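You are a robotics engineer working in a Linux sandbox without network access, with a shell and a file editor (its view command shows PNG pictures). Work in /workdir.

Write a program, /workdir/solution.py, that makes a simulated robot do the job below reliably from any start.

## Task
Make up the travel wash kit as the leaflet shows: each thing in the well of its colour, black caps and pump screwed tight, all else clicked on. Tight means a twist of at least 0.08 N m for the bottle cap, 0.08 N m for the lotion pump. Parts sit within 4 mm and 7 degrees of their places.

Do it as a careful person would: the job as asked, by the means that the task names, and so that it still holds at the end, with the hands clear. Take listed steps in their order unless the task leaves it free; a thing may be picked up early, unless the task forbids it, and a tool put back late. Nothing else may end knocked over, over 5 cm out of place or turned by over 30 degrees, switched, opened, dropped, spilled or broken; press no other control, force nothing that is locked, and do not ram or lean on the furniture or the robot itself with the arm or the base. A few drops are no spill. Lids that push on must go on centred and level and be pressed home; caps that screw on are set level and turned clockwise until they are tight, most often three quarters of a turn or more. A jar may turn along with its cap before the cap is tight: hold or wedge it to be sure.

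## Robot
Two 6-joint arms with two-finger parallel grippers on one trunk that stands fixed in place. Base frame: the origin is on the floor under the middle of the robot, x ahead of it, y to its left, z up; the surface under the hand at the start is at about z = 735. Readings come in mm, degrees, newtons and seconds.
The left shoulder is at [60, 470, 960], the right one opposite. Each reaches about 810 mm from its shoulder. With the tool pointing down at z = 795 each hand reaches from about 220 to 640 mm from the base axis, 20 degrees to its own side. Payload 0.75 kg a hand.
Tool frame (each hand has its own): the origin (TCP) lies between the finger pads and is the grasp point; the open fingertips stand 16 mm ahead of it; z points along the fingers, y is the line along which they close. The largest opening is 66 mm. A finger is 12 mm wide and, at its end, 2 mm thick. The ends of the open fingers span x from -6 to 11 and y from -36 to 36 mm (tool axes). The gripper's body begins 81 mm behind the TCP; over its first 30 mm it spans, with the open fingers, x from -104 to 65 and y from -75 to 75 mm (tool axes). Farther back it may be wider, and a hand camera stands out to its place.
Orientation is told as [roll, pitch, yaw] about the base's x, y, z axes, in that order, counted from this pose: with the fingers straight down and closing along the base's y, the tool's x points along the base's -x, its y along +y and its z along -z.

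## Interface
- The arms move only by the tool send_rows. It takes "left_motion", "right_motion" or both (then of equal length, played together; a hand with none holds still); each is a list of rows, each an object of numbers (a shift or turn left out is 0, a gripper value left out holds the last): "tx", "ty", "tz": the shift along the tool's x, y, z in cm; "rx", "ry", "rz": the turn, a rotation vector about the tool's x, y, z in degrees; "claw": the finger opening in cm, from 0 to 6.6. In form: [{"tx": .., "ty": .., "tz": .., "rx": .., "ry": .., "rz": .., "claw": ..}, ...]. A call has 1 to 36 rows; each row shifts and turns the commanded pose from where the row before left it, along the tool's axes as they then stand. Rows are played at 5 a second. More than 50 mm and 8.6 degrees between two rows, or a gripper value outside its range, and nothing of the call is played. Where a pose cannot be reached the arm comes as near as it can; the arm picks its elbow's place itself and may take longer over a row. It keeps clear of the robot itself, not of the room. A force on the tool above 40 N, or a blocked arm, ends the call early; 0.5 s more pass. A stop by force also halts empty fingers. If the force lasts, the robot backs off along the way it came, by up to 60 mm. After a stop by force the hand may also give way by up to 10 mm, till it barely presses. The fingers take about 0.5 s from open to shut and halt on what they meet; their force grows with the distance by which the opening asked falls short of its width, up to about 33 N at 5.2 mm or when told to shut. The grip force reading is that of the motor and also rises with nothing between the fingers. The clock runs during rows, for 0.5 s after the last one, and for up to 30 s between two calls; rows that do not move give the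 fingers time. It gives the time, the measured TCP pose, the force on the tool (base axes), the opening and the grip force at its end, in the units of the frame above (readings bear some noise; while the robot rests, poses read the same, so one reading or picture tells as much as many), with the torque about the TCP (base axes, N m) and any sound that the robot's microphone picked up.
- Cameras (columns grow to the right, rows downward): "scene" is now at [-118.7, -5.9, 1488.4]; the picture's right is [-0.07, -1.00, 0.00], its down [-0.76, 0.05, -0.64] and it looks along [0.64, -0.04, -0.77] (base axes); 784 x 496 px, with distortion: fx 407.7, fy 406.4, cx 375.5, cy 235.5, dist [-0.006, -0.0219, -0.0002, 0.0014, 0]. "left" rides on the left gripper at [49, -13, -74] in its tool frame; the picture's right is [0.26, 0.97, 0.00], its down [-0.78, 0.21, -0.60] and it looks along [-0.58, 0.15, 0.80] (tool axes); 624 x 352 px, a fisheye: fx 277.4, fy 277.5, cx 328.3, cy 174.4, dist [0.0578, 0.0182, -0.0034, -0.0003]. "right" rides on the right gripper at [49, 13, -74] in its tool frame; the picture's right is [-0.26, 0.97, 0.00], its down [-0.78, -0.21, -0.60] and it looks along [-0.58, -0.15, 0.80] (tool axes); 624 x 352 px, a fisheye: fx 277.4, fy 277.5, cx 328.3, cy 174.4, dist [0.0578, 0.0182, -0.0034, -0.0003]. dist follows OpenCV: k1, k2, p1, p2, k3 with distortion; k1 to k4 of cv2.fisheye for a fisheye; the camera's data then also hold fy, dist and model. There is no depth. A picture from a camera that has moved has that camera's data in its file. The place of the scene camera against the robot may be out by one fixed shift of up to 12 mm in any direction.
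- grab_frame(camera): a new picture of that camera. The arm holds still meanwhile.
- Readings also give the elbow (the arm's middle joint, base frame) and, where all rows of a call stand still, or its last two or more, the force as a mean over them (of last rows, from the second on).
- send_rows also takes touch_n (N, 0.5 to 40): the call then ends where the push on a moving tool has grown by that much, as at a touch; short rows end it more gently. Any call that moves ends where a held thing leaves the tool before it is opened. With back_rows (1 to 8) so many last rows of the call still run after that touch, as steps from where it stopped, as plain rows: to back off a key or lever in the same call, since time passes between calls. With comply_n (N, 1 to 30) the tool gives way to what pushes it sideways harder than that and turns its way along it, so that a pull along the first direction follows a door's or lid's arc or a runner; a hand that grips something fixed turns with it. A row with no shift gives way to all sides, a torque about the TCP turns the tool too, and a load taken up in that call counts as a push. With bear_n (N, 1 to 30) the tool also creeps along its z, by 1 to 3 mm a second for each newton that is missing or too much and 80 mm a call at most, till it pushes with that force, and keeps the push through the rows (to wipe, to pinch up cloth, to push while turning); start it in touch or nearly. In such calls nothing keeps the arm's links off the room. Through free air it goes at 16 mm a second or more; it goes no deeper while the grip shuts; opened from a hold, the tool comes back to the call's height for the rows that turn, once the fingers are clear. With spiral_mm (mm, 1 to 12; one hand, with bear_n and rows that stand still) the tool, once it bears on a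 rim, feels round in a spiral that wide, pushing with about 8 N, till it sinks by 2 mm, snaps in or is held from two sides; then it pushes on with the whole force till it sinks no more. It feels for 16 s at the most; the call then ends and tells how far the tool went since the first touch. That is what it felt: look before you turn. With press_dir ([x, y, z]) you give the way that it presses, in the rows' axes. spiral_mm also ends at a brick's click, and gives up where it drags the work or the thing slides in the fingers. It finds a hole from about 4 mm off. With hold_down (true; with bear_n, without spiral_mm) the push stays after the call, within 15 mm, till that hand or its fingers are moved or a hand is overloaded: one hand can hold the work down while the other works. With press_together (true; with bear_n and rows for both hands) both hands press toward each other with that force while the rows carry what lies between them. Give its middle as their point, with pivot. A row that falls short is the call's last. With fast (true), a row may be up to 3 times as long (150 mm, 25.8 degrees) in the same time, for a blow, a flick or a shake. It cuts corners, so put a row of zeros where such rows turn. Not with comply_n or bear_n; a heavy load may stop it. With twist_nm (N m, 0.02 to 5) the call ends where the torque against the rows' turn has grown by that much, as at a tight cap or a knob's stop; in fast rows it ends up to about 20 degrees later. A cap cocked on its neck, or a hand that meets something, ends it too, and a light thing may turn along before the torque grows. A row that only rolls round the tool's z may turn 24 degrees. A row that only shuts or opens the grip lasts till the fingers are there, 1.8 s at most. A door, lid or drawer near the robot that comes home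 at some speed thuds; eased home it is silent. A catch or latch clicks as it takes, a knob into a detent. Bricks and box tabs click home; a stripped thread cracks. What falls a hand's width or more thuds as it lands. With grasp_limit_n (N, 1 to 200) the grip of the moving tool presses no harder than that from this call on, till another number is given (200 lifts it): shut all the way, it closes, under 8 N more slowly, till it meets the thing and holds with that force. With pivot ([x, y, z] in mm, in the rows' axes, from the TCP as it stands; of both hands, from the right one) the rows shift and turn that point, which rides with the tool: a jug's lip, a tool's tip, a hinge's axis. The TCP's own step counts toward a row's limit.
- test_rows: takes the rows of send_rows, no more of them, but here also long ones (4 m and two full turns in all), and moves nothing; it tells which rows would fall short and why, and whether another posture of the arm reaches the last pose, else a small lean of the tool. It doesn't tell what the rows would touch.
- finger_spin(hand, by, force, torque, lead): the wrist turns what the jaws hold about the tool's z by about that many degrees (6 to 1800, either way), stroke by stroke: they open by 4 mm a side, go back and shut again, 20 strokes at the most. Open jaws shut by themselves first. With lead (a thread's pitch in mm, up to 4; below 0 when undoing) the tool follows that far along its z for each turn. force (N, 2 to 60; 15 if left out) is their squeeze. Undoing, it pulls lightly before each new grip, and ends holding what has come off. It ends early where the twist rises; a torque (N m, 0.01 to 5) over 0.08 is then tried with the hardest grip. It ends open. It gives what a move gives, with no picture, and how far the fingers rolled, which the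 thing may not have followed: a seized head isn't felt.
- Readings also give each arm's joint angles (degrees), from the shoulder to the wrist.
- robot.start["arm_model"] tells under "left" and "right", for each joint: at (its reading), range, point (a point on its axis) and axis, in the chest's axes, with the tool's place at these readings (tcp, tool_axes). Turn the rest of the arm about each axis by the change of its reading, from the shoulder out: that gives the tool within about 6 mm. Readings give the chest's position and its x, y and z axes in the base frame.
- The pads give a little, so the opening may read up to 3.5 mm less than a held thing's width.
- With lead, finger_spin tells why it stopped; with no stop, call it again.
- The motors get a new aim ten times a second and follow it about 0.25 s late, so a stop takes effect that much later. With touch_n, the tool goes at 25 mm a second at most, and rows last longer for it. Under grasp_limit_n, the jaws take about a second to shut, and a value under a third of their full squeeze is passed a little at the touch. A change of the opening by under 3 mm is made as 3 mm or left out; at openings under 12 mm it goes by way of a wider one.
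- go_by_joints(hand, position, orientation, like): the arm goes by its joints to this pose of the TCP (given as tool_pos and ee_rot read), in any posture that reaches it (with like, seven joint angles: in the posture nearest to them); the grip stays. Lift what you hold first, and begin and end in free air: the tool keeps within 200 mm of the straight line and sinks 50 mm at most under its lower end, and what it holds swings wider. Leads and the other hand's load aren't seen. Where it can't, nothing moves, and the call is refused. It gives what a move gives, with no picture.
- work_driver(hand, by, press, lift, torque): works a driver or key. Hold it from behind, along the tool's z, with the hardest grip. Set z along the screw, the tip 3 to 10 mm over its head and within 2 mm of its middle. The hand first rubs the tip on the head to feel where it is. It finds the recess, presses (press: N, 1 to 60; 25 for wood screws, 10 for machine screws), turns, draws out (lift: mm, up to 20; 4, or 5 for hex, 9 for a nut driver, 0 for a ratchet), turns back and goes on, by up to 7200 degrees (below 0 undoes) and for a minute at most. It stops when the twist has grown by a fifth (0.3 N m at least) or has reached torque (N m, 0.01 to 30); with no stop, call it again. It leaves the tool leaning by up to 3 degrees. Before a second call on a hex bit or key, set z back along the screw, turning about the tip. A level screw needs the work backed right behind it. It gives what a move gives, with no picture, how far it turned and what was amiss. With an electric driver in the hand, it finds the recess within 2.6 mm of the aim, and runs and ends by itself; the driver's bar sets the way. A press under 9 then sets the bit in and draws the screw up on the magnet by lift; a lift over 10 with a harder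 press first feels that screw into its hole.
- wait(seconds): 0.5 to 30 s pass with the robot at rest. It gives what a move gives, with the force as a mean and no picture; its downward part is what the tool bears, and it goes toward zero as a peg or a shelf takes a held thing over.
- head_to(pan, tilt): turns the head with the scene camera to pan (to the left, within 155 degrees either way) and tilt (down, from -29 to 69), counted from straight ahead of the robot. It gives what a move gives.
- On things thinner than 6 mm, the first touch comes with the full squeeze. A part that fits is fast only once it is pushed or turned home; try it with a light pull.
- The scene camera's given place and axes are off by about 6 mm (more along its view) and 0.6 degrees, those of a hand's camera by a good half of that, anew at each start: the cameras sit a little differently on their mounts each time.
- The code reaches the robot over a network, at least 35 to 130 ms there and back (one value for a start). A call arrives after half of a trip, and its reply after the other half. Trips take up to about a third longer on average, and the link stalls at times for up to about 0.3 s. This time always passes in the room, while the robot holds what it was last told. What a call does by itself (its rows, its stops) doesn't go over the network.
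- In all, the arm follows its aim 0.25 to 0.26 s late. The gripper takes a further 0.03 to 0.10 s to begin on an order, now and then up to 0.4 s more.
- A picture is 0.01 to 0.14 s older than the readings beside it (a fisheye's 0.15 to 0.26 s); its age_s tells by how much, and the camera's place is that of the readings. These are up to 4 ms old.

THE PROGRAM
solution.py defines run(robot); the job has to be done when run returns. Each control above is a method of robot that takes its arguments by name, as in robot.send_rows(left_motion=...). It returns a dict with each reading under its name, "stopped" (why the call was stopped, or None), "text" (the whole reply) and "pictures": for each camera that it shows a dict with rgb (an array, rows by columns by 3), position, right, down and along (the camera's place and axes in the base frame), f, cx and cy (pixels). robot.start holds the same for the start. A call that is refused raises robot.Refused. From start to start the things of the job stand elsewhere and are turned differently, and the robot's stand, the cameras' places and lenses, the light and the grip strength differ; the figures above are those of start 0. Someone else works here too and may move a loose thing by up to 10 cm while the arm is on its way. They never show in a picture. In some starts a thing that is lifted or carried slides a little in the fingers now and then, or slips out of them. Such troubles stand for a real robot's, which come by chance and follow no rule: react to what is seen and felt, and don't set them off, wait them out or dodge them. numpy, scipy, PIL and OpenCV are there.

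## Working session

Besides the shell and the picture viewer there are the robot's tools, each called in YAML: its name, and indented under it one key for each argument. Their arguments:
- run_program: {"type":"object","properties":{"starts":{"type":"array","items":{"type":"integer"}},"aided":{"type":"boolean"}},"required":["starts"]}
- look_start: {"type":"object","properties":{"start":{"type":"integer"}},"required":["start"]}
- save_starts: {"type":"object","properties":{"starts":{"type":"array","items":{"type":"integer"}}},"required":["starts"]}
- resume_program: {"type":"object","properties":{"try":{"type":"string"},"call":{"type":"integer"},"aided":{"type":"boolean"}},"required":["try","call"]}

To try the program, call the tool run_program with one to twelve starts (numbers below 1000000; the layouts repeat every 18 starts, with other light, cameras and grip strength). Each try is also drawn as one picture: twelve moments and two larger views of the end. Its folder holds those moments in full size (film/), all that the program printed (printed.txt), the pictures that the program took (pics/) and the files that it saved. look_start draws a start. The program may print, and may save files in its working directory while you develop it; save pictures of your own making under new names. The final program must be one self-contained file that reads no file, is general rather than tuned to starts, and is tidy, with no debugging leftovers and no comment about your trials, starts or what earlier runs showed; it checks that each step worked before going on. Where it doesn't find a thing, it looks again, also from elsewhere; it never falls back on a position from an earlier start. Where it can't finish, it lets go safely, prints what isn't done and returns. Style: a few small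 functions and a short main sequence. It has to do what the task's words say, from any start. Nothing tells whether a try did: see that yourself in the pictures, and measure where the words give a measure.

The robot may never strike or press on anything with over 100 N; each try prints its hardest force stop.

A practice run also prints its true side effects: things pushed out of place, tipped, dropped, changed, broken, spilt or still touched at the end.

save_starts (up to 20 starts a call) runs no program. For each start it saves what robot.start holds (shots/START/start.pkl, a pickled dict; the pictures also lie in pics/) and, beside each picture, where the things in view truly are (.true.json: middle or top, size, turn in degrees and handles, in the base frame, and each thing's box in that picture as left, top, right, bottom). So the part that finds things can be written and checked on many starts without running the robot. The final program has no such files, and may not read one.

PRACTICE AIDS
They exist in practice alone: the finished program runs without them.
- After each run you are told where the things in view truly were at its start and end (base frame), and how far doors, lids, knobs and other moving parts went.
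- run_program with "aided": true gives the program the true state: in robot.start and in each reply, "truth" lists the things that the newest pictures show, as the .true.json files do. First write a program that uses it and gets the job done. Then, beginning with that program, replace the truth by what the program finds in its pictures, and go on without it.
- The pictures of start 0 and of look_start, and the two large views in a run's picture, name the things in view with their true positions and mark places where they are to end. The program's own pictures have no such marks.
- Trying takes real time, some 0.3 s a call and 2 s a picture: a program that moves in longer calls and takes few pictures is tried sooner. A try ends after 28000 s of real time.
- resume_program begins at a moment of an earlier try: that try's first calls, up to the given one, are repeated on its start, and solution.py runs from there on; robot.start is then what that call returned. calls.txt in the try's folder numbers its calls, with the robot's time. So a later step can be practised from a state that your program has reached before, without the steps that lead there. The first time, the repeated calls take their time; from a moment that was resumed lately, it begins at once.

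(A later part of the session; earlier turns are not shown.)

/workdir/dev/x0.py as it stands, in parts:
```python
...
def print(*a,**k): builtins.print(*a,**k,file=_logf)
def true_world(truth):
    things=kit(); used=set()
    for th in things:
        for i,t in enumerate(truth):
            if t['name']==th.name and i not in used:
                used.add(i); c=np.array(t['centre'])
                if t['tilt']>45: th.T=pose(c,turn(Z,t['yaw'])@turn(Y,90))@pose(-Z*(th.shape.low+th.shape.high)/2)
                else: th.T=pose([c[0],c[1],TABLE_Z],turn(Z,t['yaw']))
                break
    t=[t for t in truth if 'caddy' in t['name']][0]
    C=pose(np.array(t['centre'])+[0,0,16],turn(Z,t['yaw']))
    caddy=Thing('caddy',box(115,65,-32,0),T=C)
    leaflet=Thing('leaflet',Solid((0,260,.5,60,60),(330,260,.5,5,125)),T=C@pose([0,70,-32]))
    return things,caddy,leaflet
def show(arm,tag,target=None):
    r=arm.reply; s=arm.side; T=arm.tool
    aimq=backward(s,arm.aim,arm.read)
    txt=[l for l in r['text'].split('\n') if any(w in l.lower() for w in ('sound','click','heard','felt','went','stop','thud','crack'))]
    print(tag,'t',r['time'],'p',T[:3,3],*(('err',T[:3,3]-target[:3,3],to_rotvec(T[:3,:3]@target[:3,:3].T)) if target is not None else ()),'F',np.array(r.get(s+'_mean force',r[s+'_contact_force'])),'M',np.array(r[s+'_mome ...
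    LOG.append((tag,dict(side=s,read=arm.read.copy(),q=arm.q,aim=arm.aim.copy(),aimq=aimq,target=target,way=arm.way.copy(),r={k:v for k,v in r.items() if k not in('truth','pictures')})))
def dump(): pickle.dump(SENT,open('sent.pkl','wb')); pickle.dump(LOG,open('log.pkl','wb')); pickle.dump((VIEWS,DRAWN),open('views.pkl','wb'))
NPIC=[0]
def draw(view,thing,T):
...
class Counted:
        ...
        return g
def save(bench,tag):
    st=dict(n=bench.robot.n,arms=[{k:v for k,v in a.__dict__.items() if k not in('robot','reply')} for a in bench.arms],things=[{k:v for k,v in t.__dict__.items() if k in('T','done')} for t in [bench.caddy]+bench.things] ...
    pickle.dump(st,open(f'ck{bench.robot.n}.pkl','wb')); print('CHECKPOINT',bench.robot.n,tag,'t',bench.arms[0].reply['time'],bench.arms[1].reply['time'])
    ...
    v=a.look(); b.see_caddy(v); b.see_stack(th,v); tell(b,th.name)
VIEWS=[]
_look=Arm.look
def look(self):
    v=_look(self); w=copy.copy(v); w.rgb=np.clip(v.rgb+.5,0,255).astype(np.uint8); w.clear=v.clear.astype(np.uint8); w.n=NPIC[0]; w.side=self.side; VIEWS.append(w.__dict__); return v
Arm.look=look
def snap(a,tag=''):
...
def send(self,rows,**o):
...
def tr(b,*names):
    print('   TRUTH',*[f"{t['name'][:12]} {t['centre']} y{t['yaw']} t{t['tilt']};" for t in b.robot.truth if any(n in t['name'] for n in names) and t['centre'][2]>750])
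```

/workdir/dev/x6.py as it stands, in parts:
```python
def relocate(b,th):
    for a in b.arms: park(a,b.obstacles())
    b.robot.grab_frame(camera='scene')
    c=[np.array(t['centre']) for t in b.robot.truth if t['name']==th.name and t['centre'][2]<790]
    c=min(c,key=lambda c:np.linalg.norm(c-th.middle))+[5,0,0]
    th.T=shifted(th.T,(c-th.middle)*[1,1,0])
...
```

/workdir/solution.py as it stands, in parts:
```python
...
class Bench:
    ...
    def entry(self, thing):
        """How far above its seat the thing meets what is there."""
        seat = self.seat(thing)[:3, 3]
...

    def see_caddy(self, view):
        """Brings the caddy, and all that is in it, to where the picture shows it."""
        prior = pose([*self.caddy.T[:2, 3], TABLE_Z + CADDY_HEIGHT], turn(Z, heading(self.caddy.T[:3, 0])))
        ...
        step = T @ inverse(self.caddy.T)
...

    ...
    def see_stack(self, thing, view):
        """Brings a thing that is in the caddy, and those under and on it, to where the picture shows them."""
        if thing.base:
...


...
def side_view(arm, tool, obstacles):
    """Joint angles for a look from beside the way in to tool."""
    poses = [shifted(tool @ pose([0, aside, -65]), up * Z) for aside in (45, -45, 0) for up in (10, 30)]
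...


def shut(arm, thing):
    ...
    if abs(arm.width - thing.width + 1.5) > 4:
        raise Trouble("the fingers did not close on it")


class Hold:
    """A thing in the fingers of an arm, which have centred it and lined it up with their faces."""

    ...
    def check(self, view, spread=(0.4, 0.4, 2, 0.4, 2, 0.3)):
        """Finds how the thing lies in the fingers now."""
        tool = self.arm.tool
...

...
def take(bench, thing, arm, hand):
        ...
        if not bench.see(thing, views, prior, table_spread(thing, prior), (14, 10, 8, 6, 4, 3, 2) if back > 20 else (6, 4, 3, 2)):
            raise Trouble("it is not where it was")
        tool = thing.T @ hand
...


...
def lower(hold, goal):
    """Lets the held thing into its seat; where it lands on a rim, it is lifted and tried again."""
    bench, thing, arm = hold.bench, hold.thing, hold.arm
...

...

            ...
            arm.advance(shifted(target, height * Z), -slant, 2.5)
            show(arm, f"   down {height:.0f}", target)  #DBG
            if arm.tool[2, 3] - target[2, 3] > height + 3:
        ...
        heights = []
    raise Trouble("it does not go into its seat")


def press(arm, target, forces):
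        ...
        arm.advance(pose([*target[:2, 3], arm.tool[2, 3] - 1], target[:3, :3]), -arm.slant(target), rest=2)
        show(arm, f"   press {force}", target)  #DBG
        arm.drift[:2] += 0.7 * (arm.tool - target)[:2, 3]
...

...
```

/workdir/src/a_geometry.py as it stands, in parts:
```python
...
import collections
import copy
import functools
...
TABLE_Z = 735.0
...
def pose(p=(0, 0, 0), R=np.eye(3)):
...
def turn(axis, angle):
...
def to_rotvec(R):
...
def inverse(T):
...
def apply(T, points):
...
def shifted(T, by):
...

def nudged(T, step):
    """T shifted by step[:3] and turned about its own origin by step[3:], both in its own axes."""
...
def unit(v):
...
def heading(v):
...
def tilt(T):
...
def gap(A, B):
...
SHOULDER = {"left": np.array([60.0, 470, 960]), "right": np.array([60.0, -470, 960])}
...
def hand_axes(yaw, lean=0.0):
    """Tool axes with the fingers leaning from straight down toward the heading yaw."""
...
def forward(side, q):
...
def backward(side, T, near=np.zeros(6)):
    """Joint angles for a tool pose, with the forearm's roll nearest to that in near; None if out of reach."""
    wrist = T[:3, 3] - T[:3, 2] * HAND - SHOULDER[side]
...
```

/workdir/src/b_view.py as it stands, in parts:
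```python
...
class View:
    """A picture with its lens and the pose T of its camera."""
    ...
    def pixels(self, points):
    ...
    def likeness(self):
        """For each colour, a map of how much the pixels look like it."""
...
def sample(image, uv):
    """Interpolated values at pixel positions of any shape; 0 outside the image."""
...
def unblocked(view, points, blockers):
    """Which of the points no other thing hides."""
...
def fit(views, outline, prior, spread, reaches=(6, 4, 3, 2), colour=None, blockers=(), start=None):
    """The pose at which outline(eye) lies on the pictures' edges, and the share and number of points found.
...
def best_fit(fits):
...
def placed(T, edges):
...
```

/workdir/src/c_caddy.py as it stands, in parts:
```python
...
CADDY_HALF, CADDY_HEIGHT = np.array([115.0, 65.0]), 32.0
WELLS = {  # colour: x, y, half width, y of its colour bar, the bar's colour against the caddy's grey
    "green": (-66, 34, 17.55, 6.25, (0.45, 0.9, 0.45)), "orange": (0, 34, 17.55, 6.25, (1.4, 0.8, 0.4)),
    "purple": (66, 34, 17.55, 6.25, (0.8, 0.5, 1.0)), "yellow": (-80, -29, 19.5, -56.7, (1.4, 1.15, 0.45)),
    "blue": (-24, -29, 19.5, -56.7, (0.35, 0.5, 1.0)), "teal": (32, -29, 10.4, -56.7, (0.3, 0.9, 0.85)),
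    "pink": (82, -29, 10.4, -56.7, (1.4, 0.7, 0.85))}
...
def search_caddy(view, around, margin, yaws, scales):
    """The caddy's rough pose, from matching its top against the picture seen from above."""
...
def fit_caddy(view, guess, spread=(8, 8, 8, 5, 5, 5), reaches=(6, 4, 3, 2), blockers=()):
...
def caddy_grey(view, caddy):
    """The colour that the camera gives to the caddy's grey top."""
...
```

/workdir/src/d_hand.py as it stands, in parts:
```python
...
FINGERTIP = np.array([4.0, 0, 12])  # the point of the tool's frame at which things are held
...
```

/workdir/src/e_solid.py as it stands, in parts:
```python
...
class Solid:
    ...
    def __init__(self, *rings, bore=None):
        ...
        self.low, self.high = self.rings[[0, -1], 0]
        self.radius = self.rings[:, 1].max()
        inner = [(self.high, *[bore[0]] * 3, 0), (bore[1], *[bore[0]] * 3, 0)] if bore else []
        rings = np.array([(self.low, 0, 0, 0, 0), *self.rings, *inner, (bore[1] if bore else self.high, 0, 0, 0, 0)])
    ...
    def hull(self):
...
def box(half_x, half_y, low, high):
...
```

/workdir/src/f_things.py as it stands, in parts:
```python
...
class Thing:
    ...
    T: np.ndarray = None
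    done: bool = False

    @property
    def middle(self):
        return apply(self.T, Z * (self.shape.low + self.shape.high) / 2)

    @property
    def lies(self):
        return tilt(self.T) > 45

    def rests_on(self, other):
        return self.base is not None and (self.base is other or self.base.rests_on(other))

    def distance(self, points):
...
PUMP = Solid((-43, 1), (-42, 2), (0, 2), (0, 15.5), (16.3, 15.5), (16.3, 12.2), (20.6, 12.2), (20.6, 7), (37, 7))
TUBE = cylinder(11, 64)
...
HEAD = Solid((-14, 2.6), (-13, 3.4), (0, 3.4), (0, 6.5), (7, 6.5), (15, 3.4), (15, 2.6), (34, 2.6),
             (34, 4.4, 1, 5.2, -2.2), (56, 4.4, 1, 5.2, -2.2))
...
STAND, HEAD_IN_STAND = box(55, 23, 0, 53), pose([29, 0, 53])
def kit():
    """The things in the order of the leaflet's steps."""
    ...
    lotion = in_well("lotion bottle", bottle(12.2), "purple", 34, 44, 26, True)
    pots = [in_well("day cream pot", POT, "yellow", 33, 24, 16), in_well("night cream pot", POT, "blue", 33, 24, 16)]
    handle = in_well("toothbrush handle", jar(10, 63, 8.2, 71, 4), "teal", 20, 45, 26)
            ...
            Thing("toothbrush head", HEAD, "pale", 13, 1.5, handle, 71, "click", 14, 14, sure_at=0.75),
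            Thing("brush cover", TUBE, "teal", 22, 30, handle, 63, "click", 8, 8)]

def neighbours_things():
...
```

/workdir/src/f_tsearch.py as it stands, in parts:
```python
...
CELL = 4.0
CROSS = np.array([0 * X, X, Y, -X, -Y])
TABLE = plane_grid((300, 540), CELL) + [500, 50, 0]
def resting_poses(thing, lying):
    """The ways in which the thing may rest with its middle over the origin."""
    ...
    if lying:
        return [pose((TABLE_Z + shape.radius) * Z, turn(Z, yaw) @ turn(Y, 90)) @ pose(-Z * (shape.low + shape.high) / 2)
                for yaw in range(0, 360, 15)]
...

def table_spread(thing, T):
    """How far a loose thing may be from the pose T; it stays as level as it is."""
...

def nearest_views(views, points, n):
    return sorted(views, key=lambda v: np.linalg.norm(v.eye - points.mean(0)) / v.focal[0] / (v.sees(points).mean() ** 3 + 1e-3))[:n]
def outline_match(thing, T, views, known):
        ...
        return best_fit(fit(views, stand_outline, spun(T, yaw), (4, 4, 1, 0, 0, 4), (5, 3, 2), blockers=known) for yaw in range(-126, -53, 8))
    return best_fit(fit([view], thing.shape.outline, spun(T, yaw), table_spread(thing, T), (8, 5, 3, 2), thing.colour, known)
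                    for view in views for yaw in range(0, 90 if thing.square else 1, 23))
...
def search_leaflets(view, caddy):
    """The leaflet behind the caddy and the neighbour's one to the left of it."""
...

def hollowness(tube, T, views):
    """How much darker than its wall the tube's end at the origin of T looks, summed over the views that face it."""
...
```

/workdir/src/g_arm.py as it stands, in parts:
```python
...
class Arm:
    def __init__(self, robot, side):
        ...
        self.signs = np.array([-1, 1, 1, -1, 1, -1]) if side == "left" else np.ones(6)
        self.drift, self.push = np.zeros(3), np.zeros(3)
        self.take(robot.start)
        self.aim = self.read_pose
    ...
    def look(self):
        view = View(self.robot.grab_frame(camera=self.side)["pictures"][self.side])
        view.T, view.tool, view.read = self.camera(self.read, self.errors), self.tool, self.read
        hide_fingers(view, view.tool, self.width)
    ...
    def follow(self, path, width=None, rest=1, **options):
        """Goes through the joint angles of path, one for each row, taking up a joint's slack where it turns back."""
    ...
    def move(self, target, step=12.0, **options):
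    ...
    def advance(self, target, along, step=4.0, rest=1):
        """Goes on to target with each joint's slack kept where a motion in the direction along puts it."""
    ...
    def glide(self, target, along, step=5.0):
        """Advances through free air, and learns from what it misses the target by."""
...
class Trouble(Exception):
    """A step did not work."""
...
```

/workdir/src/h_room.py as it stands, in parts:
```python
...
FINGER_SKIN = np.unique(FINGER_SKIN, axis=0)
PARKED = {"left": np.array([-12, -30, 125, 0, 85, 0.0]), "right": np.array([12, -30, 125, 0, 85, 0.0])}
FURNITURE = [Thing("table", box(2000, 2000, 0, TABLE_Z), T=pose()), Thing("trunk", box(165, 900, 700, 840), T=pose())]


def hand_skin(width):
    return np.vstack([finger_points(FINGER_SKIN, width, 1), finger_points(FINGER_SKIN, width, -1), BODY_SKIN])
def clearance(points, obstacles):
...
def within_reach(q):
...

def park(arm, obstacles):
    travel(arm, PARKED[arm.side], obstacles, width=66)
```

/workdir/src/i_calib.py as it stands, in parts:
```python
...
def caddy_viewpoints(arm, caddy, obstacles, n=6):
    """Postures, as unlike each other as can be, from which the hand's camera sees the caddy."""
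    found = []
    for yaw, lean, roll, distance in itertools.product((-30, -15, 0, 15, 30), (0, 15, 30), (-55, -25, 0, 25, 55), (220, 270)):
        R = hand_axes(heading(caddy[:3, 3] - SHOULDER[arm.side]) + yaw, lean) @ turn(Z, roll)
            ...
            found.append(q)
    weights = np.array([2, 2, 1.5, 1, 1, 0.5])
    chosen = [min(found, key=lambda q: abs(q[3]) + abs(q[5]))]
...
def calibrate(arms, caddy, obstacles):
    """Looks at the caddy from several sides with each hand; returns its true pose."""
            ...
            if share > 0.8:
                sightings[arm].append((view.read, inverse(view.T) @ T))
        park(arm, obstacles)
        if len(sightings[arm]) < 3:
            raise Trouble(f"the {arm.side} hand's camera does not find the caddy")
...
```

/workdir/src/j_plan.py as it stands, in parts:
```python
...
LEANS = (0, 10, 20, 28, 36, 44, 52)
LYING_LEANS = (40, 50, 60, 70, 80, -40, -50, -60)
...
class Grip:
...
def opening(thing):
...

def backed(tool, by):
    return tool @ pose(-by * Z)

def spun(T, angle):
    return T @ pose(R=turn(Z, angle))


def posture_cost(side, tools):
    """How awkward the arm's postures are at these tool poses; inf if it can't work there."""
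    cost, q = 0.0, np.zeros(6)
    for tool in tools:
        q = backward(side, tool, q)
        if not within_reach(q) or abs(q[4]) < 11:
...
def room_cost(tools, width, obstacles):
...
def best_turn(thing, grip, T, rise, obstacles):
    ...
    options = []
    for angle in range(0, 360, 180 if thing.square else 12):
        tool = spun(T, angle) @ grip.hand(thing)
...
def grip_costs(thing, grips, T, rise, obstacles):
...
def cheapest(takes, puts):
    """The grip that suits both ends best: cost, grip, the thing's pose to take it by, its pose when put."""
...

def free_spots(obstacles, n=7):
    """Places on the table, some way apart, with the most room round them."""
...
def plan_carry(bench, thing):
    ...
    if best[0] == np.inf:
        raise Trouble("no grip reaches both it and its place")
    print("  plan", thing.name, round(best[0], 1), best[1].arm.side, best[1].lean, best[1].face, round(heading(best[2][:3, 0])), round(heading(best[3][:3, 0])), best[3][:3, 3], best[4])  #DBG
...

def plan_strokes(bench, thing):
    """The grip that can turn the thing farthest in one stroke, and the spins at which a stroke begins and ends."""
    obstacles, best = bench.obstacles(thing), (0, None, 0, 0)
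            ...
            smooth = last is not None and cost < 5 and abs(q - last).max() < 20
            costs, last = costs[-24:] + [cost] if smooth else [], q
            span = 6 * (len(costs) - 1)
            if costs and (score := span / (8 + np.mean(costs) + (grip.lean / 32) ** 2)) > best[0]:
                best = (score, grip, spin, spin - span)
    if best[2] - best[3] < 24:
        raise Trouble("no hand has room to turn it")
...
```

View /workdir/tmp/m.png

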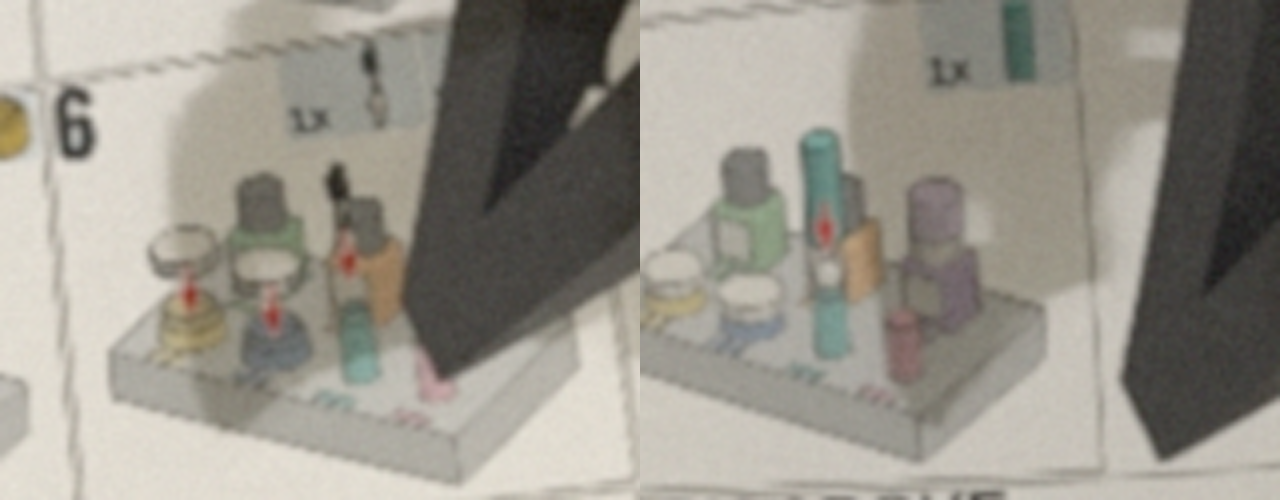

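```bash
cd /workdir && cp -r src tmp/src_ctx3 && python3 - <<'E'
s=open('src/f_things.py').read()
s=s.replace("    done: bool = False\n","    placed: bool = False\n")
s=s.replace('''    def rests_on(self, other):''','''    @property
    def alike(self):
        """The turns about its axis that make no difference."""
        return (0,) if self.shape is HEAD else (0, 180) if self.square else range(0, 360, 12)

    @property
    def faces(self):
        """The other turns about its axis at which fingers can hold it."""
        return range(0, 360, 15) if self.shape is HEAD else (0, 90) if self.square else (0,)

    def rests_on(self, other):''')
s=s.replace('POT, "yellow", 33, 24, 16','POT, "yellow", 38, 17, 16').replace('POT, "blue", 33, 24, 16','POT, "blue", 38, 17, 16')
s=s.replace('handle, 63, "click", 8, 8)]','handle, 63, "click", 64, 8)]')
open('src/f_things.py','w').write(s)

s=open('src/f_tsearch.py').read()
old=s[s.index('def table_spread'):s.index('def nearest_views')]
new='''def fit_thing(thing, views, prior, spread, reaches, frame, colour=None, blockers=(), start=None):
    """Like fit, with the spread along and about the axes of frame."""
    inner = inverse(frame) @ prior

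    def outline(eye):
        return placed(inner, thing.shape.outline(apply(inverse(inner), eye)))

    T, share, count = fit(views, outline, frame, spread, reaches, colour, blockers, None if start is None else start @ inverse(inner))
    return T @ inner, share, count


def fit_loose(thing, views, prior, reaches, **options):
    """Fits a thing that may have slid or turned, but stays as level as it is."""
    yaw = 3 if thing.shape is HEAD else 10 * (thing.square or tilt(prior) > 45)
    return fit_thing(thing, views, prior, (8, 8, 1.5, 0.7, 0.7, yaw), reaches, pose(apply(prior, thing.shape.middle)), **options)


'''
s=s.replace(old,new)
s=s.replace("fit([view], thing.shape.outline, spun(T, yaw), table_spread(thing, T), (8, 5, 3, 2), thing.colour, known)","fit_loose(thing, [view], spun(T, yaw), (8, 5, 3, 2), colour=thing.colour, blockers=known)")
s=s.replace("pose(-Z * (shape.low + shape.high) / 2)","pose(-shape.middle)")
s=s[:s.index('def hollowness')]+'''def has_gone(thing, view, others):
    """Whether the picture shows bare table where a part of the thing should be."""
    for share in (0.15, 0.5, 0.8):
        points = apply(thing.T, 3 * CROSS + share * thing.shape.high * Z)
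        if unblocked(view, points, others).all() and sample(view.likeness["bare"], view.pixels(points)).min() > 0.6:
            return True
    return False


def looks_open(end, view):
    """Whether the end of the lying brush cover at the pose end is darker within than at its rim."""
    level = unit(np.cross(Z, end[:3, 2]))
    ways = np.array([turn(end[:3, 2], angle) @ level for angle in range(0, 360, 15)])
    green = sample(view.rgb, view.pixels(end[:3, 3] + ways[:, None] * np.arange(0, 10.1, 0.5)[:, None]))[..., 1]
    print("   open?", np.percentile(green[:, :14], 15), green[ways[:, 2] < 0.3, 14:].mean(0).round())  #DBG
    return np.percentile(green[:, :14], 15) < 0.65 * green[ways[:, 2] < 0.3, 14:].mean(0).max()
'''
open('src/f_tsearch.py','w').write(s)

s=open('src/e_solid.py').read()
s=s.replace("        self.radius = self.rings[:, 1].max()\n","        self.middle, self.radius = Z * (self.low + self.high) / 2, self.rings[:, 1].max()\n")
open('src/e_solid.py','w').write(s)
s=open('src/f_things.py').read()
s=s.replace("apply(self.T, Z * (self.shape.low + self.shape.high) / 2)","apply(self.T, self.shape.middle)")
open('src/f_things.py','w').write(s)

s=open('src/a_geometry.py').read()
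s=s.replace('''def nudged(T, step):''','''def spun(T, angle):
    return T @ pose(R=turn(Z, angle))


def backed(T, by):
    return T @ pose(-by * Z)


def nudged(T, step):''')
open('src/a_geometry.py','w').write(s)

s=open('src/g_arm.py').read()
s=s.replace("        self.drift, self.push = np.zeros(3), np.zeros(3)\n","        self.drift, self.push, self.grey = np.zeros(3), np.zeros(3), np.ones(3)\n")
s=s.replace('''["pictures"][self.side])
        view.T''','''["pictures"][self.side], self.grey)
        view.T''')
open('src/g_arm.py','w').write(s)

s=open('src/h_room.py').read()
s=s.replace('PARKED = {"left": np.array([-12, -30, 125, 0, 85, 0.0]), "right": np.array([12, -30, 125, 0, 85, 0.0])}','PARKED = {"left": np.array([25, -30, 125, 0, 85, 0.0]), "right": np.array([-10, -30, 125, 0, 85, 0.0])}')
s=s.replace('''T=pose())]

''','''T=pose())]
UNSEEN = Thing("what may be on the table", box(2000, 2000, 0, TABLE_Z + 95), T=pose())

''',1)
s=s[:s.index('def park(')]+'''def is_parked(arm):
    return abs(arm.q - PARKED[arm.side]).max() < 12


def park(arm, obstacles):
    if not is_parked(arm):
        travel(arm, PARKED[arm.side], obstacles, width=66)


def viewpoints(arm, point, distance, obstacles):
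    """Postures from which the hand's camera looks at the point, each with its line of sight."""
    for yaw, lean, roll in itertools.product((-30, -15, 0, 15, 30), (-15, 0, 15, 30), (-55, -25, 0, 25, 55)):
        R = hand_axes(heading(point - SHOULDER[arm.side]) + yaw, lean) @ turn(Z, roll)
        sight = R @ unit(arm.nominal_mount[:3, 2] + 0.15 * Z)
        T = pose(point - distance * sight - R @ arm.nominal_mount[:3, 3], R)
        q = backward(arm.side, T)
        if within_reach(q) and q[4] > 20 and clearance(apply(T, hand_skin(66)), obstacles) > 38:
            yield q, sight
'''
open('src/h_room.py','w').write(s)

s=open('src/i_calib.py').read()
old=s[s.index('    found = []\n'):s.index('    weights = ')]
s=s.replace(old,'    found = [q for distance in (220, 270) for q, _ in viewpoints(arm, caddy[:3, 3], distance, obstacles)]\n')
s=s.replace('''                sightings[arm].append((view.read, inverse(view.T) @ T))
''','''                sightings[arm].append((view.read, inverse(view.T) @ T))
                arm.grey = caddy_grey(view, T)
''')
open('src/i_calib.py','w').write(s)

s=open('src/j_plan.py').read()
old=s[s.index('def backed('):s.index('def posture_cost')]
s=s.replace(old,'')
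s=s.replace("for angle in range(0, 360, 180 if thing.square else 12):","for angle in thing.alike:")
old=s[s.index('def free_spots'):s.index('def plan_strokes')]
new='''def free_spots(scene, obstacles, n=7):
    """Places on the bare table, some way apart, with the most room round them."""
    bare = sample(scene.likeness["bare"], scene.pixels(TABLE + TABLE_Z * Z)) > 0.5
    room = np.min([CELL * cv2.distanceTransform(bare.astype(np.uint8), cv2.DIST_L2, 5) + 10,
                   *(thing.distance(TABLE + (TABLE_Z + 8) * Z) for thing in obstacles if thing not in FURNITURE)], axis=0)
    worth, spots = (np.minimum(room, 70) - 0.05 * np.linalg.norm(TABLE - [370, 0, 0], axis=2)) * (room > 38), []
    while len(spots) < n and worth.max() > 0:
        spots.append(TABLE[np.unravel_index(worth.argmax(), worth.shape)])
        worth[np.linalg.norm(TABLE - spots[-1], axis=2) < 80] = 0
    return spots


def all_grips(bench, thing):
    leans = sorted({*LEANS, *(LYING_LEANS if thing.lies else ())})
    return [Grip(*choice) for choice in itertools.product(bench.arms, leans, thing.faces)]


def plan_carry(bench, thing):
    """The next carry toward the thing's seat: the arm, its hand's pose on the thing, where the thing goes, whether that is the seat."""
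    obstacles, grips = bench.obstacles(thing), all_grips(bench, thing)
    takes = grip_costs(thing, grips, thing.T, 50, obstacles)
    puts = grip_costs(thing, grips, bench.seat(thing), bench.entry(thing) + 30, obstacles)
    best = (*cheapest(takes, puts), True)
    if best[0] > 7 and thing.shape is not HEAD:
        lying = thing.lies and not thing.square
        ways = resting_poses(thing, True)[::2] if lying else [spun(pose(TABLE_Z * Z), yaw) for yaw in range(0, 180 if thing.square else 1, 20)]
        for spot, way in itertools.product(free_spots(bench.scene, obstacles), ways):
            rests = grip_costs(thing, [g for g in grips if g in takes or g in puts], shifted(way, spot), 50, obstacles)
            first, second = cheapest(takes, rests), cheapest(rests, puts)
            best = min(best, (first[0] + second[0] + 2, *first[1:], False), key=lambda option: option[0])
    if best[0] == np.inf:
        raise Trouble("no grip reaches both it and its place")
    print("  plan", thing.name, round(best[0], 1), best[1].arm.side, best[1].lean, best[1].face, round(heading(best[2][:3, 0])), round(heading(best[3][:3, 0])), best[3][:3, 3], best[4])  #DBG
    _, grip, start, end, final = best
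    spin = inverse(thing.T) @ start
    return grip.arm, spin @ grip.hand(thing), end @ inverse(spin), final


def plan_grip(bench, thing):
    """The arm, and its hand's pose on the thing, that hold it best where it is."""
    costs = grip_costs(thing, all_grips(bench, thing), thing.T, 0, bench.obstacles(thing))
    cost, grip, T, _ = cheapest(costs, costs)
    if cost == np.inf:
        raise Trouble("no grip reaches it")
    return grip.arm, inverse(thing.T) @ T @ grip.hand(thing)


'''
s=s.replace(old,new)
s=s.replace('"""The grip that can turn the thing farthest in one stroke, and the spins at which a stroke begins and ends."""','"""The grip that suits turning the thing best, the spin at which a stroke begins and how far it goes."""')
s=s.replace("costs[-24:] + [cost]","costs[-16:] + [cost]").replace("best = (score, grip, spin, spin - span)","best = (score, grip, spin, span)").replace("if best[2] - best[3] < 24:","if best[3] < 24:")
open('src/j_plan.py','w').write(s)
E
cat > src/k_bench.py <<'E'
# ---------------------------------------------------------------- what is where

SURVEY_SPOTS = [(600, 330), (350, 330), (330, 80), (330, -80), (350, -330), (600, -330)]


def levelled(caddy):
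    return pose([*caddy[:2, 3], TABLE_Z + CADDY_HEIGHT], turn(Z, heading(caddy[:3, 0])))


def is_found(fitted):
    return fitted[1] > 0.55 and fitted[2] > 15


class Bench:
    def __init__(self, robot):
        self.robot = robot
        self.arms = [Arm(robot, side) for side in ("left", "right")]
        self.caddy, self.stand = Thing("caddy", box(*CADDY_HALF, -CADDY_HEIGHT, 0)), Thing("stand", STAND)
        self.things, self.strangers, self.fixtures = kit(), neighbours_things(), []
        self.scene = self.ours = self.theirs = self.hold = None

    def obstacles(self, *but):
        return [t for t in [*FURNITURE, self.caddy, self.stand, *self.fixtures, *self.strangers, *self.things]
                if t.T is not None and t not in but]

    def blockers(self, *but):
        return self.obstacles(*FURNITURE, *but)

    def clear_way(self, arm=None):
        """Parks all arms but this one."""
        for other in self.arms:
            if other is not arm:
                park(other, self.obstacles())

    def seat(self, thing):
        if not thing.base:
            return self.caddy.T @ pose([*WELLS[thing.colour][:2], thing.level])
        T = thing.base.T @ pose(thing.level * Z)
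        return spun(T, heading((inverse(T) @ self.caddy.T)[:3, 0]))

    def entry(self, thing):
        """How far above its seat the thing meets what is there."""
        seat = self.seat(thing)[:3, 3]
        tops = [apply(t.T, t.shape.high * Z) for t in self.things if t.placed]
        return max([self.caddy.T[2, 3]] + [top[2] for top in tops if np.linalg.norm(top[:2] - seat[:2]) < 15]) - seat[2] - thing.shape.low

    def scene_picture(self, grey=(1, 1, 1)):
        self.clear_way()
        return View(self.robot.grab_frame(camera="scene")["pictures"]["scene"], grey)

    def look_at(self, point, distance, sights, extra=()):
        """A picture of the point from the hand that can look at it most nearly along one of the lines of sight."""
        obstacles = self.obstacles() + list(extra)
        options = [(min(np.linalg.norm(sight - unit(wanted)) for wanted in sights) + 0.1 * is_parked(arm)
                    + 0.05 * posture_cost(arm.side, [forward(arm.side, q)]), arm, q)
                   for arm in self.arms for q, sight in viewpoints(arm, point, distance, obstacles)]
        if not options:
            return self.look_at(point, distance + 50, sights, extra) if distance < 450 else self.scene
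        _, arm, q = min(options, key=lambda option: option[0])
        self.clear_way(arm)
        travel(arm, q, obstacles, width=66)
        arm.send([{}])
        return arm.look()

    def find_caddy(self):
        """Turns the head until it has the caddy in sight; returns the picture and the caddy's pose in it."""
        for pan in (0, 20, -20):
            self.robot.head_to(pan=pan, tilt=48)
            view = self.scene_picture()
            guess = search_caddy(view, levelled(spun(pose(480 * X), -90)), 260, range(-20, 21, 4), (1,))
            seen, share, _ = fit_caddy(view, guess, (8, 8, 8, 0.6, 0.6, 3), (4, 3, 2, 2))
            print("   scene caddy", seen[:3, 3], round(share, 2))  #DBG
            if share > 0.6:
                return view, seen
        raise Trouble("the caddy is not in sight")

    def set_up(self):
        """Finds the caddy and what is fixed round it, and brings the cameras and both arms into one frame."""
        self.scene, seen = self.find_caddy()
        self.scene.grey = caddy_grey(self.scene, seen)
        self.caddy.T = levelled(seen)
        self.scene.T = self.caddy.T @ inverse(seen) @ self.scene.T
        own, other = search_leaflets(self.scene, self.caddy.T)
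        self.fixtures = [own, other, Thing("wall", box(100, 2000, 0, 2000), T=pose([own.T[0, 3] + 295, 0, 0]))]
        step = calibrate(self.arms, self.caddy.T, self.obstacles() + [UNSEEN]) @ inverse(self.caddy.T)
        for item in [self.scene, self.caddy, *self.fixtures]:
            item.T = step @ item.T
        on_table, aside = TABLE[..., 0] > own.T[0, 3] - 335, other.T[1, 3] - TABLE[..., 1]
        self.ours, self.theirs = on_table & (aside > 170), on_table & (aside < 350)
        self.search(self.things + self.strangers, self.hand_views([UNSEEN]))

    def hand_views(self, extra=()):
        return [self.look_at(np.array([x, y, TABLE_Z]), 300, [0.6 * X - Z], extra) for x, y in SURVEY_SPOTS]

    def search(self, things, views):
        """Looks for the things in the scene and these views, those that are least easy to mistake first."""
        views = [self.scene, *views]
        for thing in sorted(things, key=lambda t: (t.shape is HEAD, t in self.strangers, t.colour in ("white", "pale", "black"), -t.shape.radius)):
            if thing.shape is HEAD:
                thing.T = search(thing, views, self.blockers(self.stand, self.fixtures[-1]), self.ours)
                self.stand.T = self.stand.T if thing.T is None else thing.T @ inverse(HEAD_IN_STAND)
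            else:
                region = self.theirs if thing in self.strangers else self.ours
                thing.T = search(thing, views, self.blockers(self.fixtures[-1]), region, thing.shape in (PUMP, TUBE))
            print("   search", thing.name, *[f"{f[0]:.2f}@{f[1][0, 3]:.0f},{f[1][1, 3]:.0f}" for f in search.found[:2]], "NONE" * (thing.T is None))  #DBG

    def survey(self, closely=False):
        """Follows the caddy and finds the loose things that are no longer where they were, if need be with the hands' cameras."""
        view = self.scene_picture(self.scene.grey)
        view.T, self.scene = self.scene.T, view
        self.see_caddy(view, (0, -4, 4), (4, 3, 2, 2))
        loose = [t for t in self.things if not t.placed]
        for thing in loose:
            if thing.T is not None and thing.shape is not HEAD and has_gone(thing, view, self.blockers(thing)):
                thing.T = None
        if not closely:
            self.search([t for t in loose if t.T is None], [])
        if missing := [t for t in loose if t.T is None]:
            self.search(missing, self.hand_views([UNSEEN]))

    def move_caddy(self, step):
        for thing in [self.caddy] + [t for t in self.things if t.placed]:
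            thing.T = step @ thing.T

    def see_caddy(self, view, yaws=(0,), reaches=(10, 6, 4, 3, 2)):
        """Brings the caddy, and all that is in it, to where the picture shows it."""
        T, share, count = best_fit(fit_caddy(view, spun(levelled(self.caddy.T), yaw), (3, 3, 0.3, 0.1, 0.1, 1), reaches,
                                             self.blockers(self.caddy)) for yaw in yaws)
        print("      caddy", T[:3, 3] - self.caddy.T[:3, 3], to_rotvec((T @ inverse(self.caddy.T))[:3, :3]), round(share, 2), count)  #DBG
        if share > 0.7 and count > 30:
            self.move_caddy(T @ inverse(self.caddy.T))

    def see(self, thing, view, prior, spread, frame=None, starts=()):
        """Brings the thing to where the picture shows it; spread is along and about the axes of frame."""
        fitted = best_fit(fit_thing(thing, [view], prior, spread, (8, 6, 4, 3, 2), prior if frame is None else frame,
                                    blockers=self.blockers(thing), start=start) for start in (thing.T, *starts))
        report(view, thing, prior, fitted)  #DBG
        if is_found(fitted):
            thing.T = fitted[0]
        return is_found(fitted)

    def see_stack(self, thing, view):
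        """Brings a thing that is in the caddy, and those under and on it, to where the picture shows them."""
        if thing.base:
            self.see_stack(thing.base, view)
        before, seat = thing.T, self.seat(thing)
        spread = (0.3, 0.3, 0.2, 1, 1, 3 * (thing.shape is HEAD)) if thing.base else (1, 1, 0.2, 0.7, 0.7, thing.square)
        self.see(thing, view, spun(seat, heading((inverse(seat) @ thing.T)[:3, 0])), spread)
        for other in self.things:
            if other.placed and other.rests_on(thing):
                other.T = thing.T @ inverse(before) @ other.T
E
cat > src/l_skills.py <<'E'
# ---------------------------------------------------------------- taking and putting

def side_view(arm, tool, obstacles):
    """Joint angles for a look from beside the way in to tool."""
    poses = [shifted(tool @ pose([0, aside, -65]), up * Z) for aside in (45, -45, 0) for up in (10, 30)] + [backed(tool, 60)]
    costs = [posture_cost(arm.side, [T]) + room_cost([T], 66, obstacles) + 0.5 * k for k, T in enumerate(poses)]
    return backward(arm.side, poses[np.argmin(np.minimum(costs, [np.inf] * 6 + [99]))])


def locate(bench, thing, views, prior, reaches):
    """Brings a thing that stands free to where the views show it; the last one has to show it by itself."""
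    blockers = bench.blockers(thing)
    fitted = fit_loose(thing, views[-1:], prior, reaches, blockers=blockers, start=thing.T)
    report(views[-1], thing, prior, fitted)  #DBG
    if not is_found(fitted):
        thing.T = thing.T if thing.placed else None
        raise Trouble("it is not where it was")
    thing.T = fit_loose(thing, views, prior, (6, 4, 3, 2), blockers=blockers, start=fitted[0])[0]


def shut(arm, thing):
    arm.send([{"claw": 0.0}, {}, {}], grasp_limit_n=200)
    if abs(arm.width - thing.width + 1.5) > 4:
        raise Trouble("the fingers did not close on it")


def withdraw(arm, width):
    arm.push = np.zeros(3)
    arm.send([{"claw": min(width, 66) / 10}, {}])
    arm.move(backed(arm.tool, 45), 10, rest=0)


def grasp(bench, thing, arm, hand):
    """Shuts the fingers on the thing, with the tool at the pose hand in its frame."""
    prior, views = thing.T, []
    bench.clear_way(arm)
    travel(arm, side_view(arm, prior @ hand, bench.obstacles()), bench.obstacles(), width=opening(thing))
    for back in (45, 14, 0):
        views.append(arm.look())
        locate(bench, thing, views, prior, (14, 10, 8, 6, 4, 3, 2) if back > 20 else (8, 6, 4, 3, 2))
        tool = thing.T @ hand
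        if back > 20:
            arm.move(backed(tool, back + 10))
        arm.glide(backed(tool, back), tool[:3, 2], 7)
    shut(arm, thing)
    show(arm, "   gripped", tool)  #DBG


class Hold:
    """A thing in the fingers of an arm, which have centred it and lined it up with their faces."""

    def __init__(self, bench, thing, arm):
        self.bench, self.thing, self.arm, self.taken_from = bench, thing, arm, thing.T
        found = inverse(arm.tool) @ thing.T
        axis = unit(found[:3, 2] * [1, 0, 1])
        self.pinch = pose(FINGERTIP, np.column_stack([np.cross(Y, axis), Y, axis]))
        spin = heading(self.pinch[:3, :3].T @ found[:3, 0])
        height = apply(inverse(found), FINGERTIP)[2]
        origin = apply(found, height * Z) * [1, 0, 1] - height * axis
        self.held = self.first = spun(pose(origin, self.pinch[:3, :3]), 90 * round(spin / 90) if thing.square else spin)

    @property
    def is_lost(self):
        return self.arm.width < self.thing.width / 2

    def check(self, view, spread=(0.4, 0.4, 2, 0.4, 2, 0.3)):
        """Finds how the thing lies in the fingers now."""
        tool = self.arm.tool
        self.thing.T, pinch = tool @ self.held, tool @ self.pinch
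        if self.is_lost:
            raise Trouble("it slipped out of the fingers")
        if not self.bench.see(self.thing, view, tool @ self.first, spread, pinch):
            slid = [nudged(pinch, (x, 0, z, 0, angle, 0)) @ inverse(pinch) @ self.thing.T
                    for x, z, angle in itertools.product((0, -4, 4), (0, -5, 5), (0, -10, 10))]
            if not self.bench.see(self.thing, view, self.thing.T, (3, 0.4, 5, 0.4, 10, 0.3), pinch, slid):
                raise Trouble("it is not in the fingers as it should be")
            self.first = inverse(tool) @ self.thing.T
        self.held = inverse(tool) @ self.thing.T

    def tool_for(self, T):
        return T @ inverse(self.held)

    def travel(self, tool):
        load = apply(self.held, self.thing.shape.hull())
        travel(self.arm, backward(self.arm.side, tool), self.bench.obstacles(self.thing), load)

    def sink(self, target, along, heights):
        """Goes down by these heights above target until it is held up; returns the height it has got to."""
        for height in heights:
            self.arm.advance(shifted(target, height * Z), along, 2.5)
            show(self.arm, f"   down {height:.0f}", target)  #DBG
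            if self.arm.tool[2, 3] - target[2, 3] > height + 3:
                break
        return self.arm.tool[2, 3] - target[2, 3]

    def let_go(self):
        self.thing.T, self.bench.hold = self.arm.tool @ self.held, None
        withdraw(self.arm, opening(self.thing))


def take(bench, thing, arm, hand):
    grasp(bench, thing, arm, hand)
    hold = bench.hold = Hold(bench, thing, arm)
    arm.move(shifted(arm.tool, 50 * Z), 8, rest=2)
    hold.check(arm.look(), (0.7, 0.5, 0.7, 0.4, 2, 0.3))
    hold.first = hold.held
    return hold


def set_down(hold, goal):
    """Puts the held thing down outside the caddy."""
    arm = hold.arm
    hold.travel(shifted(hold.tool_for(goal), 35 * Z))
    with contextlib.suppress(Trouble):
        hold.check(arm.look())
    target = hold.tool_for(goal)
    for height in (22, 16):
        arm.glide(shifted(target, height * Z), -Z)
    hold.sink(target, -Z, (9, 3, -3))
    hold.let_go()
    hold.thing.T = pose([*hold.thing.T[:2, 3], goal[2, 3]], goal[:3, :3])


def lower(hold, goal):
    """Lets the held thing into its seat; where it lands on a rim, it is lifted and tried again."""
    bench, thing, arm = hold.bench, hold.thing, hold.arm
    spin, target = heading((inverse(bench.seat(thing)) @ goal)[:3, 0]), hold.tool_for(goal)
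    slant, lead = arm.slant(target), bench.entry(thing) - thing.meets

    def above(height):
        return shifted(target, (thing.meets + height) * Z + min(height, 16) * (slant - Z))

    hold.travel(above(max(lead + 22, 30)))
    heights = [lead + 10, lead + 3] if lead > 12 else []
    for farther in (0, 0, 1.2, -1.2, 0, 2.4, -2.4):
        for height in heights + [15, 9, 5.5, 2.5]:
            if height > 8:
                view = arm.look()
                hold.check(view)
                bench.see_caddy(view)
                if thing.base:
                    bench.see_stack(thing.base, view)
                target = hold.tool_for(spun(bench.seat(thing), spin))
                target = shifted(target, farther * unit((thing.T[:3, 3] - view.eye) * [1, 1, 0]))
            arm.glide(above(height), -slant)
        if hold.sink(target, -slant, (*np.arange(thing.meets - 5, thing.rests, -7), thing.rests - 3)) < thing.rests + 2:
            return target
        snap(arm, "blocked")  #DBG
        arm.move(above(24), 6, rest=2)
        heights = []
    raise Trouble("it does not go into its seat")


def press(arm, target):
    """Pushes straight down, harder each time, until something snaps."""
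    for force in range(6, 31, 4):
        arm.push = -force * Z
        stopped = arm.advance(pose([*target[:2, 3], arm.tool[2, 3] - 1], target[:3, :3]), -arm.slant(target), rest=2)
        show(arm, f"   press {force}", target)  #DBG
        arm.drift[:2] += 0.7 * (arm.tool - target)[:2, 3]
        if stopped or any(word in arm.reply["text"] for word in ("snap", "click")):
            break
    arm.push = np.zeros(3)
    arm.advance(pose([*target[:2, 3], arm.tool[2, 3]], target[:3, :3]), -arm.slant(target))
    show(arm, "   eased", target)  #DBG


# ---------------------------------------------------------------- screwing

PITCH = 3.0
STOP_TWIST, TIGHT_READING = 0.04, 0.28  # N m: beyond the joints' friction, and together with it


def swing(arm, T, hand, angles, sinks=0.0, **options):
    """Carries the hand, whose pose is given in the frame T, through these turns about its axis."""
    path = [arm.q]
    for angle, depth in zip(angles, np.linspace(0, sinks, len(angles))):
        path.append(backward(arm.side, shifted(spun(T, angle), -depth * Z) @ hand, path[-1]))
    if not all(map(within_reach, path[1:])):
        raise Trouble("out of reach")
    return arm.follow(path[2:], **options)


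def stroke(arm, T, hand, span, sinks):
    """Turns what the fingers hold clockwise, bearing down so that the caddy stays; returns how far, and whether it resisted."""
    arm.push = -8 * Z
    arm.follow([arm.q])
    stopped = swing(arm, T, hand, np.linspace(0, -span, int(span / 5) + 2), sinks, twist_nm=STOP_TWIST)
    turned, twist = -heading((inverse(T) @ arm.tool @ inverse(hand))[:3, 0]), arm.reply[f"{arm.side}_moment"][2]
    show(arm, f"   stroke {turned:.0f}", shifted(spun(T, -turned), -sinks * Z) @ hand)  #DBG
    arm.push = np.zeros(3)
    arm.follow([arm.q], rest=0)
    return turned, bool(stopped) or twist > TIGHT_READING


def screw(bench, thing):
    """Turns the thing on, in short strokes toward the end of its thread, until two in a row meet its resistance."""
    grip, first, span = plan_strokes(bench, thing)
    arm, hand, level = grip.arm, grip.hand(thing), bench.seat(thing)[2, 3]
    left = np.clip(thing.T[2, 3] - level, 0, thing.rests) * 360 / PITCH
    thing.T, resisted = spun(pose(thing.T[:3, 3]), first), 0
    grasp(bench, thing, arm, hand)
    while left > -600:
        T, angle = spun(pose(thing.T[:3, 3]), first), np.clip(left + 20, 30, span)
        turned, resists = stroke(arm, T, hand, angle, np.clip(left, 0, angle) * PITCH / 360)
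        left, resisted = left - max(turned, 10), resisted + 1 if resists and left < 150 else 0
        print("      left", round(left), resists); tr(bench, thing.name, thing.base.name, "caddy")  #DBG
        thing.T = T = pose([*T[:2, 3], level + max(left, 0) * PITCH / 360], T[:3, :3])
        if resisted == 2:
            return withdraw(arm, opening(thing))
        arm.send([{"claw": opening(thing) / 10}])
        swing(arm, T, backed(hand, 7), np.linspace(-turned, 0, int(abs(turned) / 7) + 2), rest=2)
        bench.see(thing, arm.look(), T, (3, 3, 0.3, 0, 0, 0))
        step, thing.T = pose((thing.T - T)[:3, 3] * [1, 1, 0]), T
        bench.move_caddy(step)
        arm.glide(thing.T @ hand, (T @ hand)[:3, 2], 7)
        shut(arm, thing)
    raise Trouble("it does not get tight")
E
cat > src/m_main.py <<'E'
# ---------------------------------------------------------------- the job

def find_open_end(bench, tube):
    """Looks along the lying brush cover and puts its frame at the open end."""
    view = bench.look_at(tube.middle, 180, [way * tube.T[:3, 2] - 0.9 * Z for way in (1, -1)])
    locate(bench, tube, [view], tube.T, (12, 8, 6, 4, 3, 2))
    near, far = sorted((tube.T, tube.T @ pose(TUBE.high * Z, turn(X, 180))), key=lambda T: gap(T, view.T))
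    tube.T = near if looks_open(near, view) else far


def put_in(bench, thing):
    """Carries the thing from the table to its seat, with a stop on the way where one grip can't do it."""
    if thing.T is None:
        raise Trouble("it is nowhere to be seen")
    if thing.shape is TUBE and thing.lies:
        find_open_end(bench, thing)
    for _ in range(3):
        arm, hand, goal, final = plan_carry(bench, thing)
        hold = take(bench, thing, arm, hand)
        if final:
            break
        set_down(hold, goal)
    else:
        raise Trouble("no grip reaches both it and its place")
    target = lower(hold, goal)
    if thing.fixing == "click":
        press(arm, target)
    hold.let_go()
    thing.placed = True
    if thing.fixing == "screw":
        thing.T = shifted(bench.seat(thing), thing.rests * Z)


def push_home(bench, thing):
    arm, hand = plan_grip(bench, thing)
    grasp(bench, thing, arm, hand)
    press(arm, arm.tool)
    withdraw(arm, opening(thing))


def inspect(bench, thing):
    """Makes sure that the thing sits in its seat."""
    for aside in (0, -0.6, 0.6):
        view = bench.look_at(bench.seat(thing)[:3, 3] + thing.shape.high / 2 * Z, 200, [bench.caddy.T[:3, :3] @ [aside, 1, -0.9]])
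        bench.see_caddy(view, (0, -4, 4))
        if thing.base:
            bench.see_stack(thing.base, view)
        seat = spun(bench.seat(thing), heading((inverse(bench.seat(thing)) @ thing.T)[:3, 0]))
        if bench.see(thing, view, seat, (0.4, 0.4, 4, 1.5, 1.5, thing.square), starts=(seat, shifted(seat, thing.rests * Z))):
            print("   INSPECT", thing.name, (thing.T - seat)[:3, 3], round(tilt(thing.T), 1)); tr(bench, thing.name)  #DBG
            if gap(thing.T, seat) > 2.5 or tilt(thing.T) > 6:
                raise Trouble("it is not home")
            return
    thing.placed, thing.T = False, None
    raise Trouble("it is not in its place")


def recover(bench):
    """Puts back what a hand holds and takes the hands away."""
    hold = bench.hold
    if hold and not hold.is_lost:
        with contextlib.suppress(Trouble):
            set_down(hold, hold.taken_from)
    if bench.hold:
        hold.thing.T = bench.hold = None
    for arm in bench.arms:
        if not is_parked(arm):
            with contextlib.suppress(Trouble):
                withdraw(arm, arm.width + 12)


def assemble(bench, thing):
    """Gets one thing home; returns whether that worked."""
    for attempt in range(6):
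        try:
            if not thing.placed:
                bench.survey(closely=attempt > 1)
                put_in(bench, thing)
            elif thing.fixing != "screw":
                push_home(bench, thing)
            if thing.fixing == "screw":
                screw(bench, thing)
            inspect(bench, thing)
            return True
        except Trouble as trouble:
            print(f"{thing.name}: {trouble}")
            recover(bench)
    return False


def run(robot):
    bench = Bench(robot)
    to_do = list(bench.things)
    try:
        bench.set_up()
        while to_do and assemble(bench, to_do[0]):
            to_do.pop(0)
        bench.clear_way()
    except (Trouble, robot.Refused) as trouble:
        print(trouble)
        recover(bench)
    print("Not done: " + ", ".join(thing.name for thing in to_do) if to_do else "The kit is made up.")
E
sed -i 's/^import copy$/import contextlib\nimport copy/' src/a_geometry.py
python3 - <<'E'
s=open('/workdir/dev/x0.py').read()
a=s.index('def true_world'); b=s.index('def show(')
s=s[:a]+s[b:]
a=s.index('def save('); b=s.index('VIEWS=[]')
s=s[:a]+'''def report(view,thing,prior,fitted):
    T,share,count=fitted
    print("      see",thing.name,(T-prior)[:3,3],to_rotvec(T[:3,:3]@prior[:3,:3].T),round(share,2),count); draw(view,thing,T)
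'''+s[b:]
s=s[:s.index('def relocate')]
s=s.replace("if any(n in t['name'] for n in names) and t['centre'][2]>750])","if any(n in t['name'] for n in names) and t['centre'][2]>750]) if getattr(b.robot,'truth',None) else 0")
s=s.replace("w.n=NPIC[0];","w.n=NPIC[0]; w.__dict__.pop('likeness',0);")
s+='''
_run=run; _assemble=assemble; _set_up=Bench.set_up; STATE=[]; BENCH=[]
def state(b,tag):
    STATE.append(dict(tag=tag,nviews=len(VIEWS),things=[(t.name,t.T,t.placed) for t in [b.caddy,b.stand]+b.fixtures+b.strangers+b.things],errors=[a.errors for a in b.arms],grey=[a.grey for a in b.arms],
        scene={k:(v.astype(np.uint8) if k in('rgb','clear') else v) for k,v in b.scene.__dict__.items() if k!='likeness'},truth=b.robot.truth))
def now(b): return max(a.reply['time'] for a in b.arms)
def assemble(b,th):
    print('=====',th.name,'t',now(b),'call',b.robot.n,'real',round(time.time()-T0)); state(b,th.name); ok=_assemble(b,th); return ok
def set_up(b):
    BENCH.append(b); _set_up(b); state(b,'set up')
Bench.set_up=set_up
T0=time.time()
def guarded(f,robot):
    import traceback
    try: f(Counted(robot))
    except Exception: print(traceback.format_exc()); builtins.print('EXCEPTION')
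    finally:
        if BENCH: print('END t',now(BENCH[0]),'real',round(time.time()-T0))
        dump(); pickle.dump(dict(states=STATE,start=robot.start),open('state.pkl','wb'))
def run(robot): guarded(_run,robot)
'''
open('/workdir/dev/x0.py','w').write(s)
open('/workdir/dev/x9.py','w').write('''def only_set_up(robot):
    b=Bench(robot); b.set_up(); tube=b.things[-1]
    find_open_end(b,tube); b.survey(); state(b,'end')
def run(robot): guarded(only_set_up,robot)
''')
E
python3 dev/build.py x0 x9; grep -n "def placed\|\.placed\|placed(" src/*.py | head -30
```

```text
src/b_view.py:166:                uv, normal, seen, found = find_edges(view, placed(T, edges), reach, likeness)
src/b_view.py:188:def placed(T, edges):
src/f_tsearch.py:64:        return placed(inner, thing.shape.outline(apply(inverse(inner), eye)))
src/f_tsearch.py:91:    return np.vstack([HEAD.outline(eye), placed(inverse(HEAD_IN_STAND), STAND.outline(apply(HEAD_IN_STAND, eye)))])
src/k_bench.py:44:        tops = [apply(t.T, t.shape.high * Z) for t in self.things if t.placed]
src/k_bench.py:112:        loose = [t for t in self.things if not t.placed]
src/k_bench.py:122:        for thing in [self.caddy] + [t for t in self.things if t.placed]:
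src/k_bench.py:150:            if other.placed and other.rests_on(thing):
src/l_skills.py:16:        thing.T = thing.T if thing.placed else None
src/m_main.py:29:    thing.placed = True
src/m_main.py:54:    thing.placed, thing.T = False, None
src/m_main.py:76:            if not thing.placed:Traceback (most recent call last):
  File "<stdin>", line 9, in <module>
ValueError: substring not found
Traceback (most recent call last):
  File "/workdir/dev/build.py", line 2, in <module>
    parts=[open(f).read().rstrip('\n') for f in sorted(glob.glob('/workdir/src/*.py'))]+[open('/workdir/dev/'+f+'.py').read() for f in sys.argv[1:] if f!='final']
                                                                                         ~~~~^^^^^^^^^^^^^^^^^^^^^^^^^
FileNotFoundError: [Errno 2] No such file or directory: '/workdir/dev/x9.py'
```

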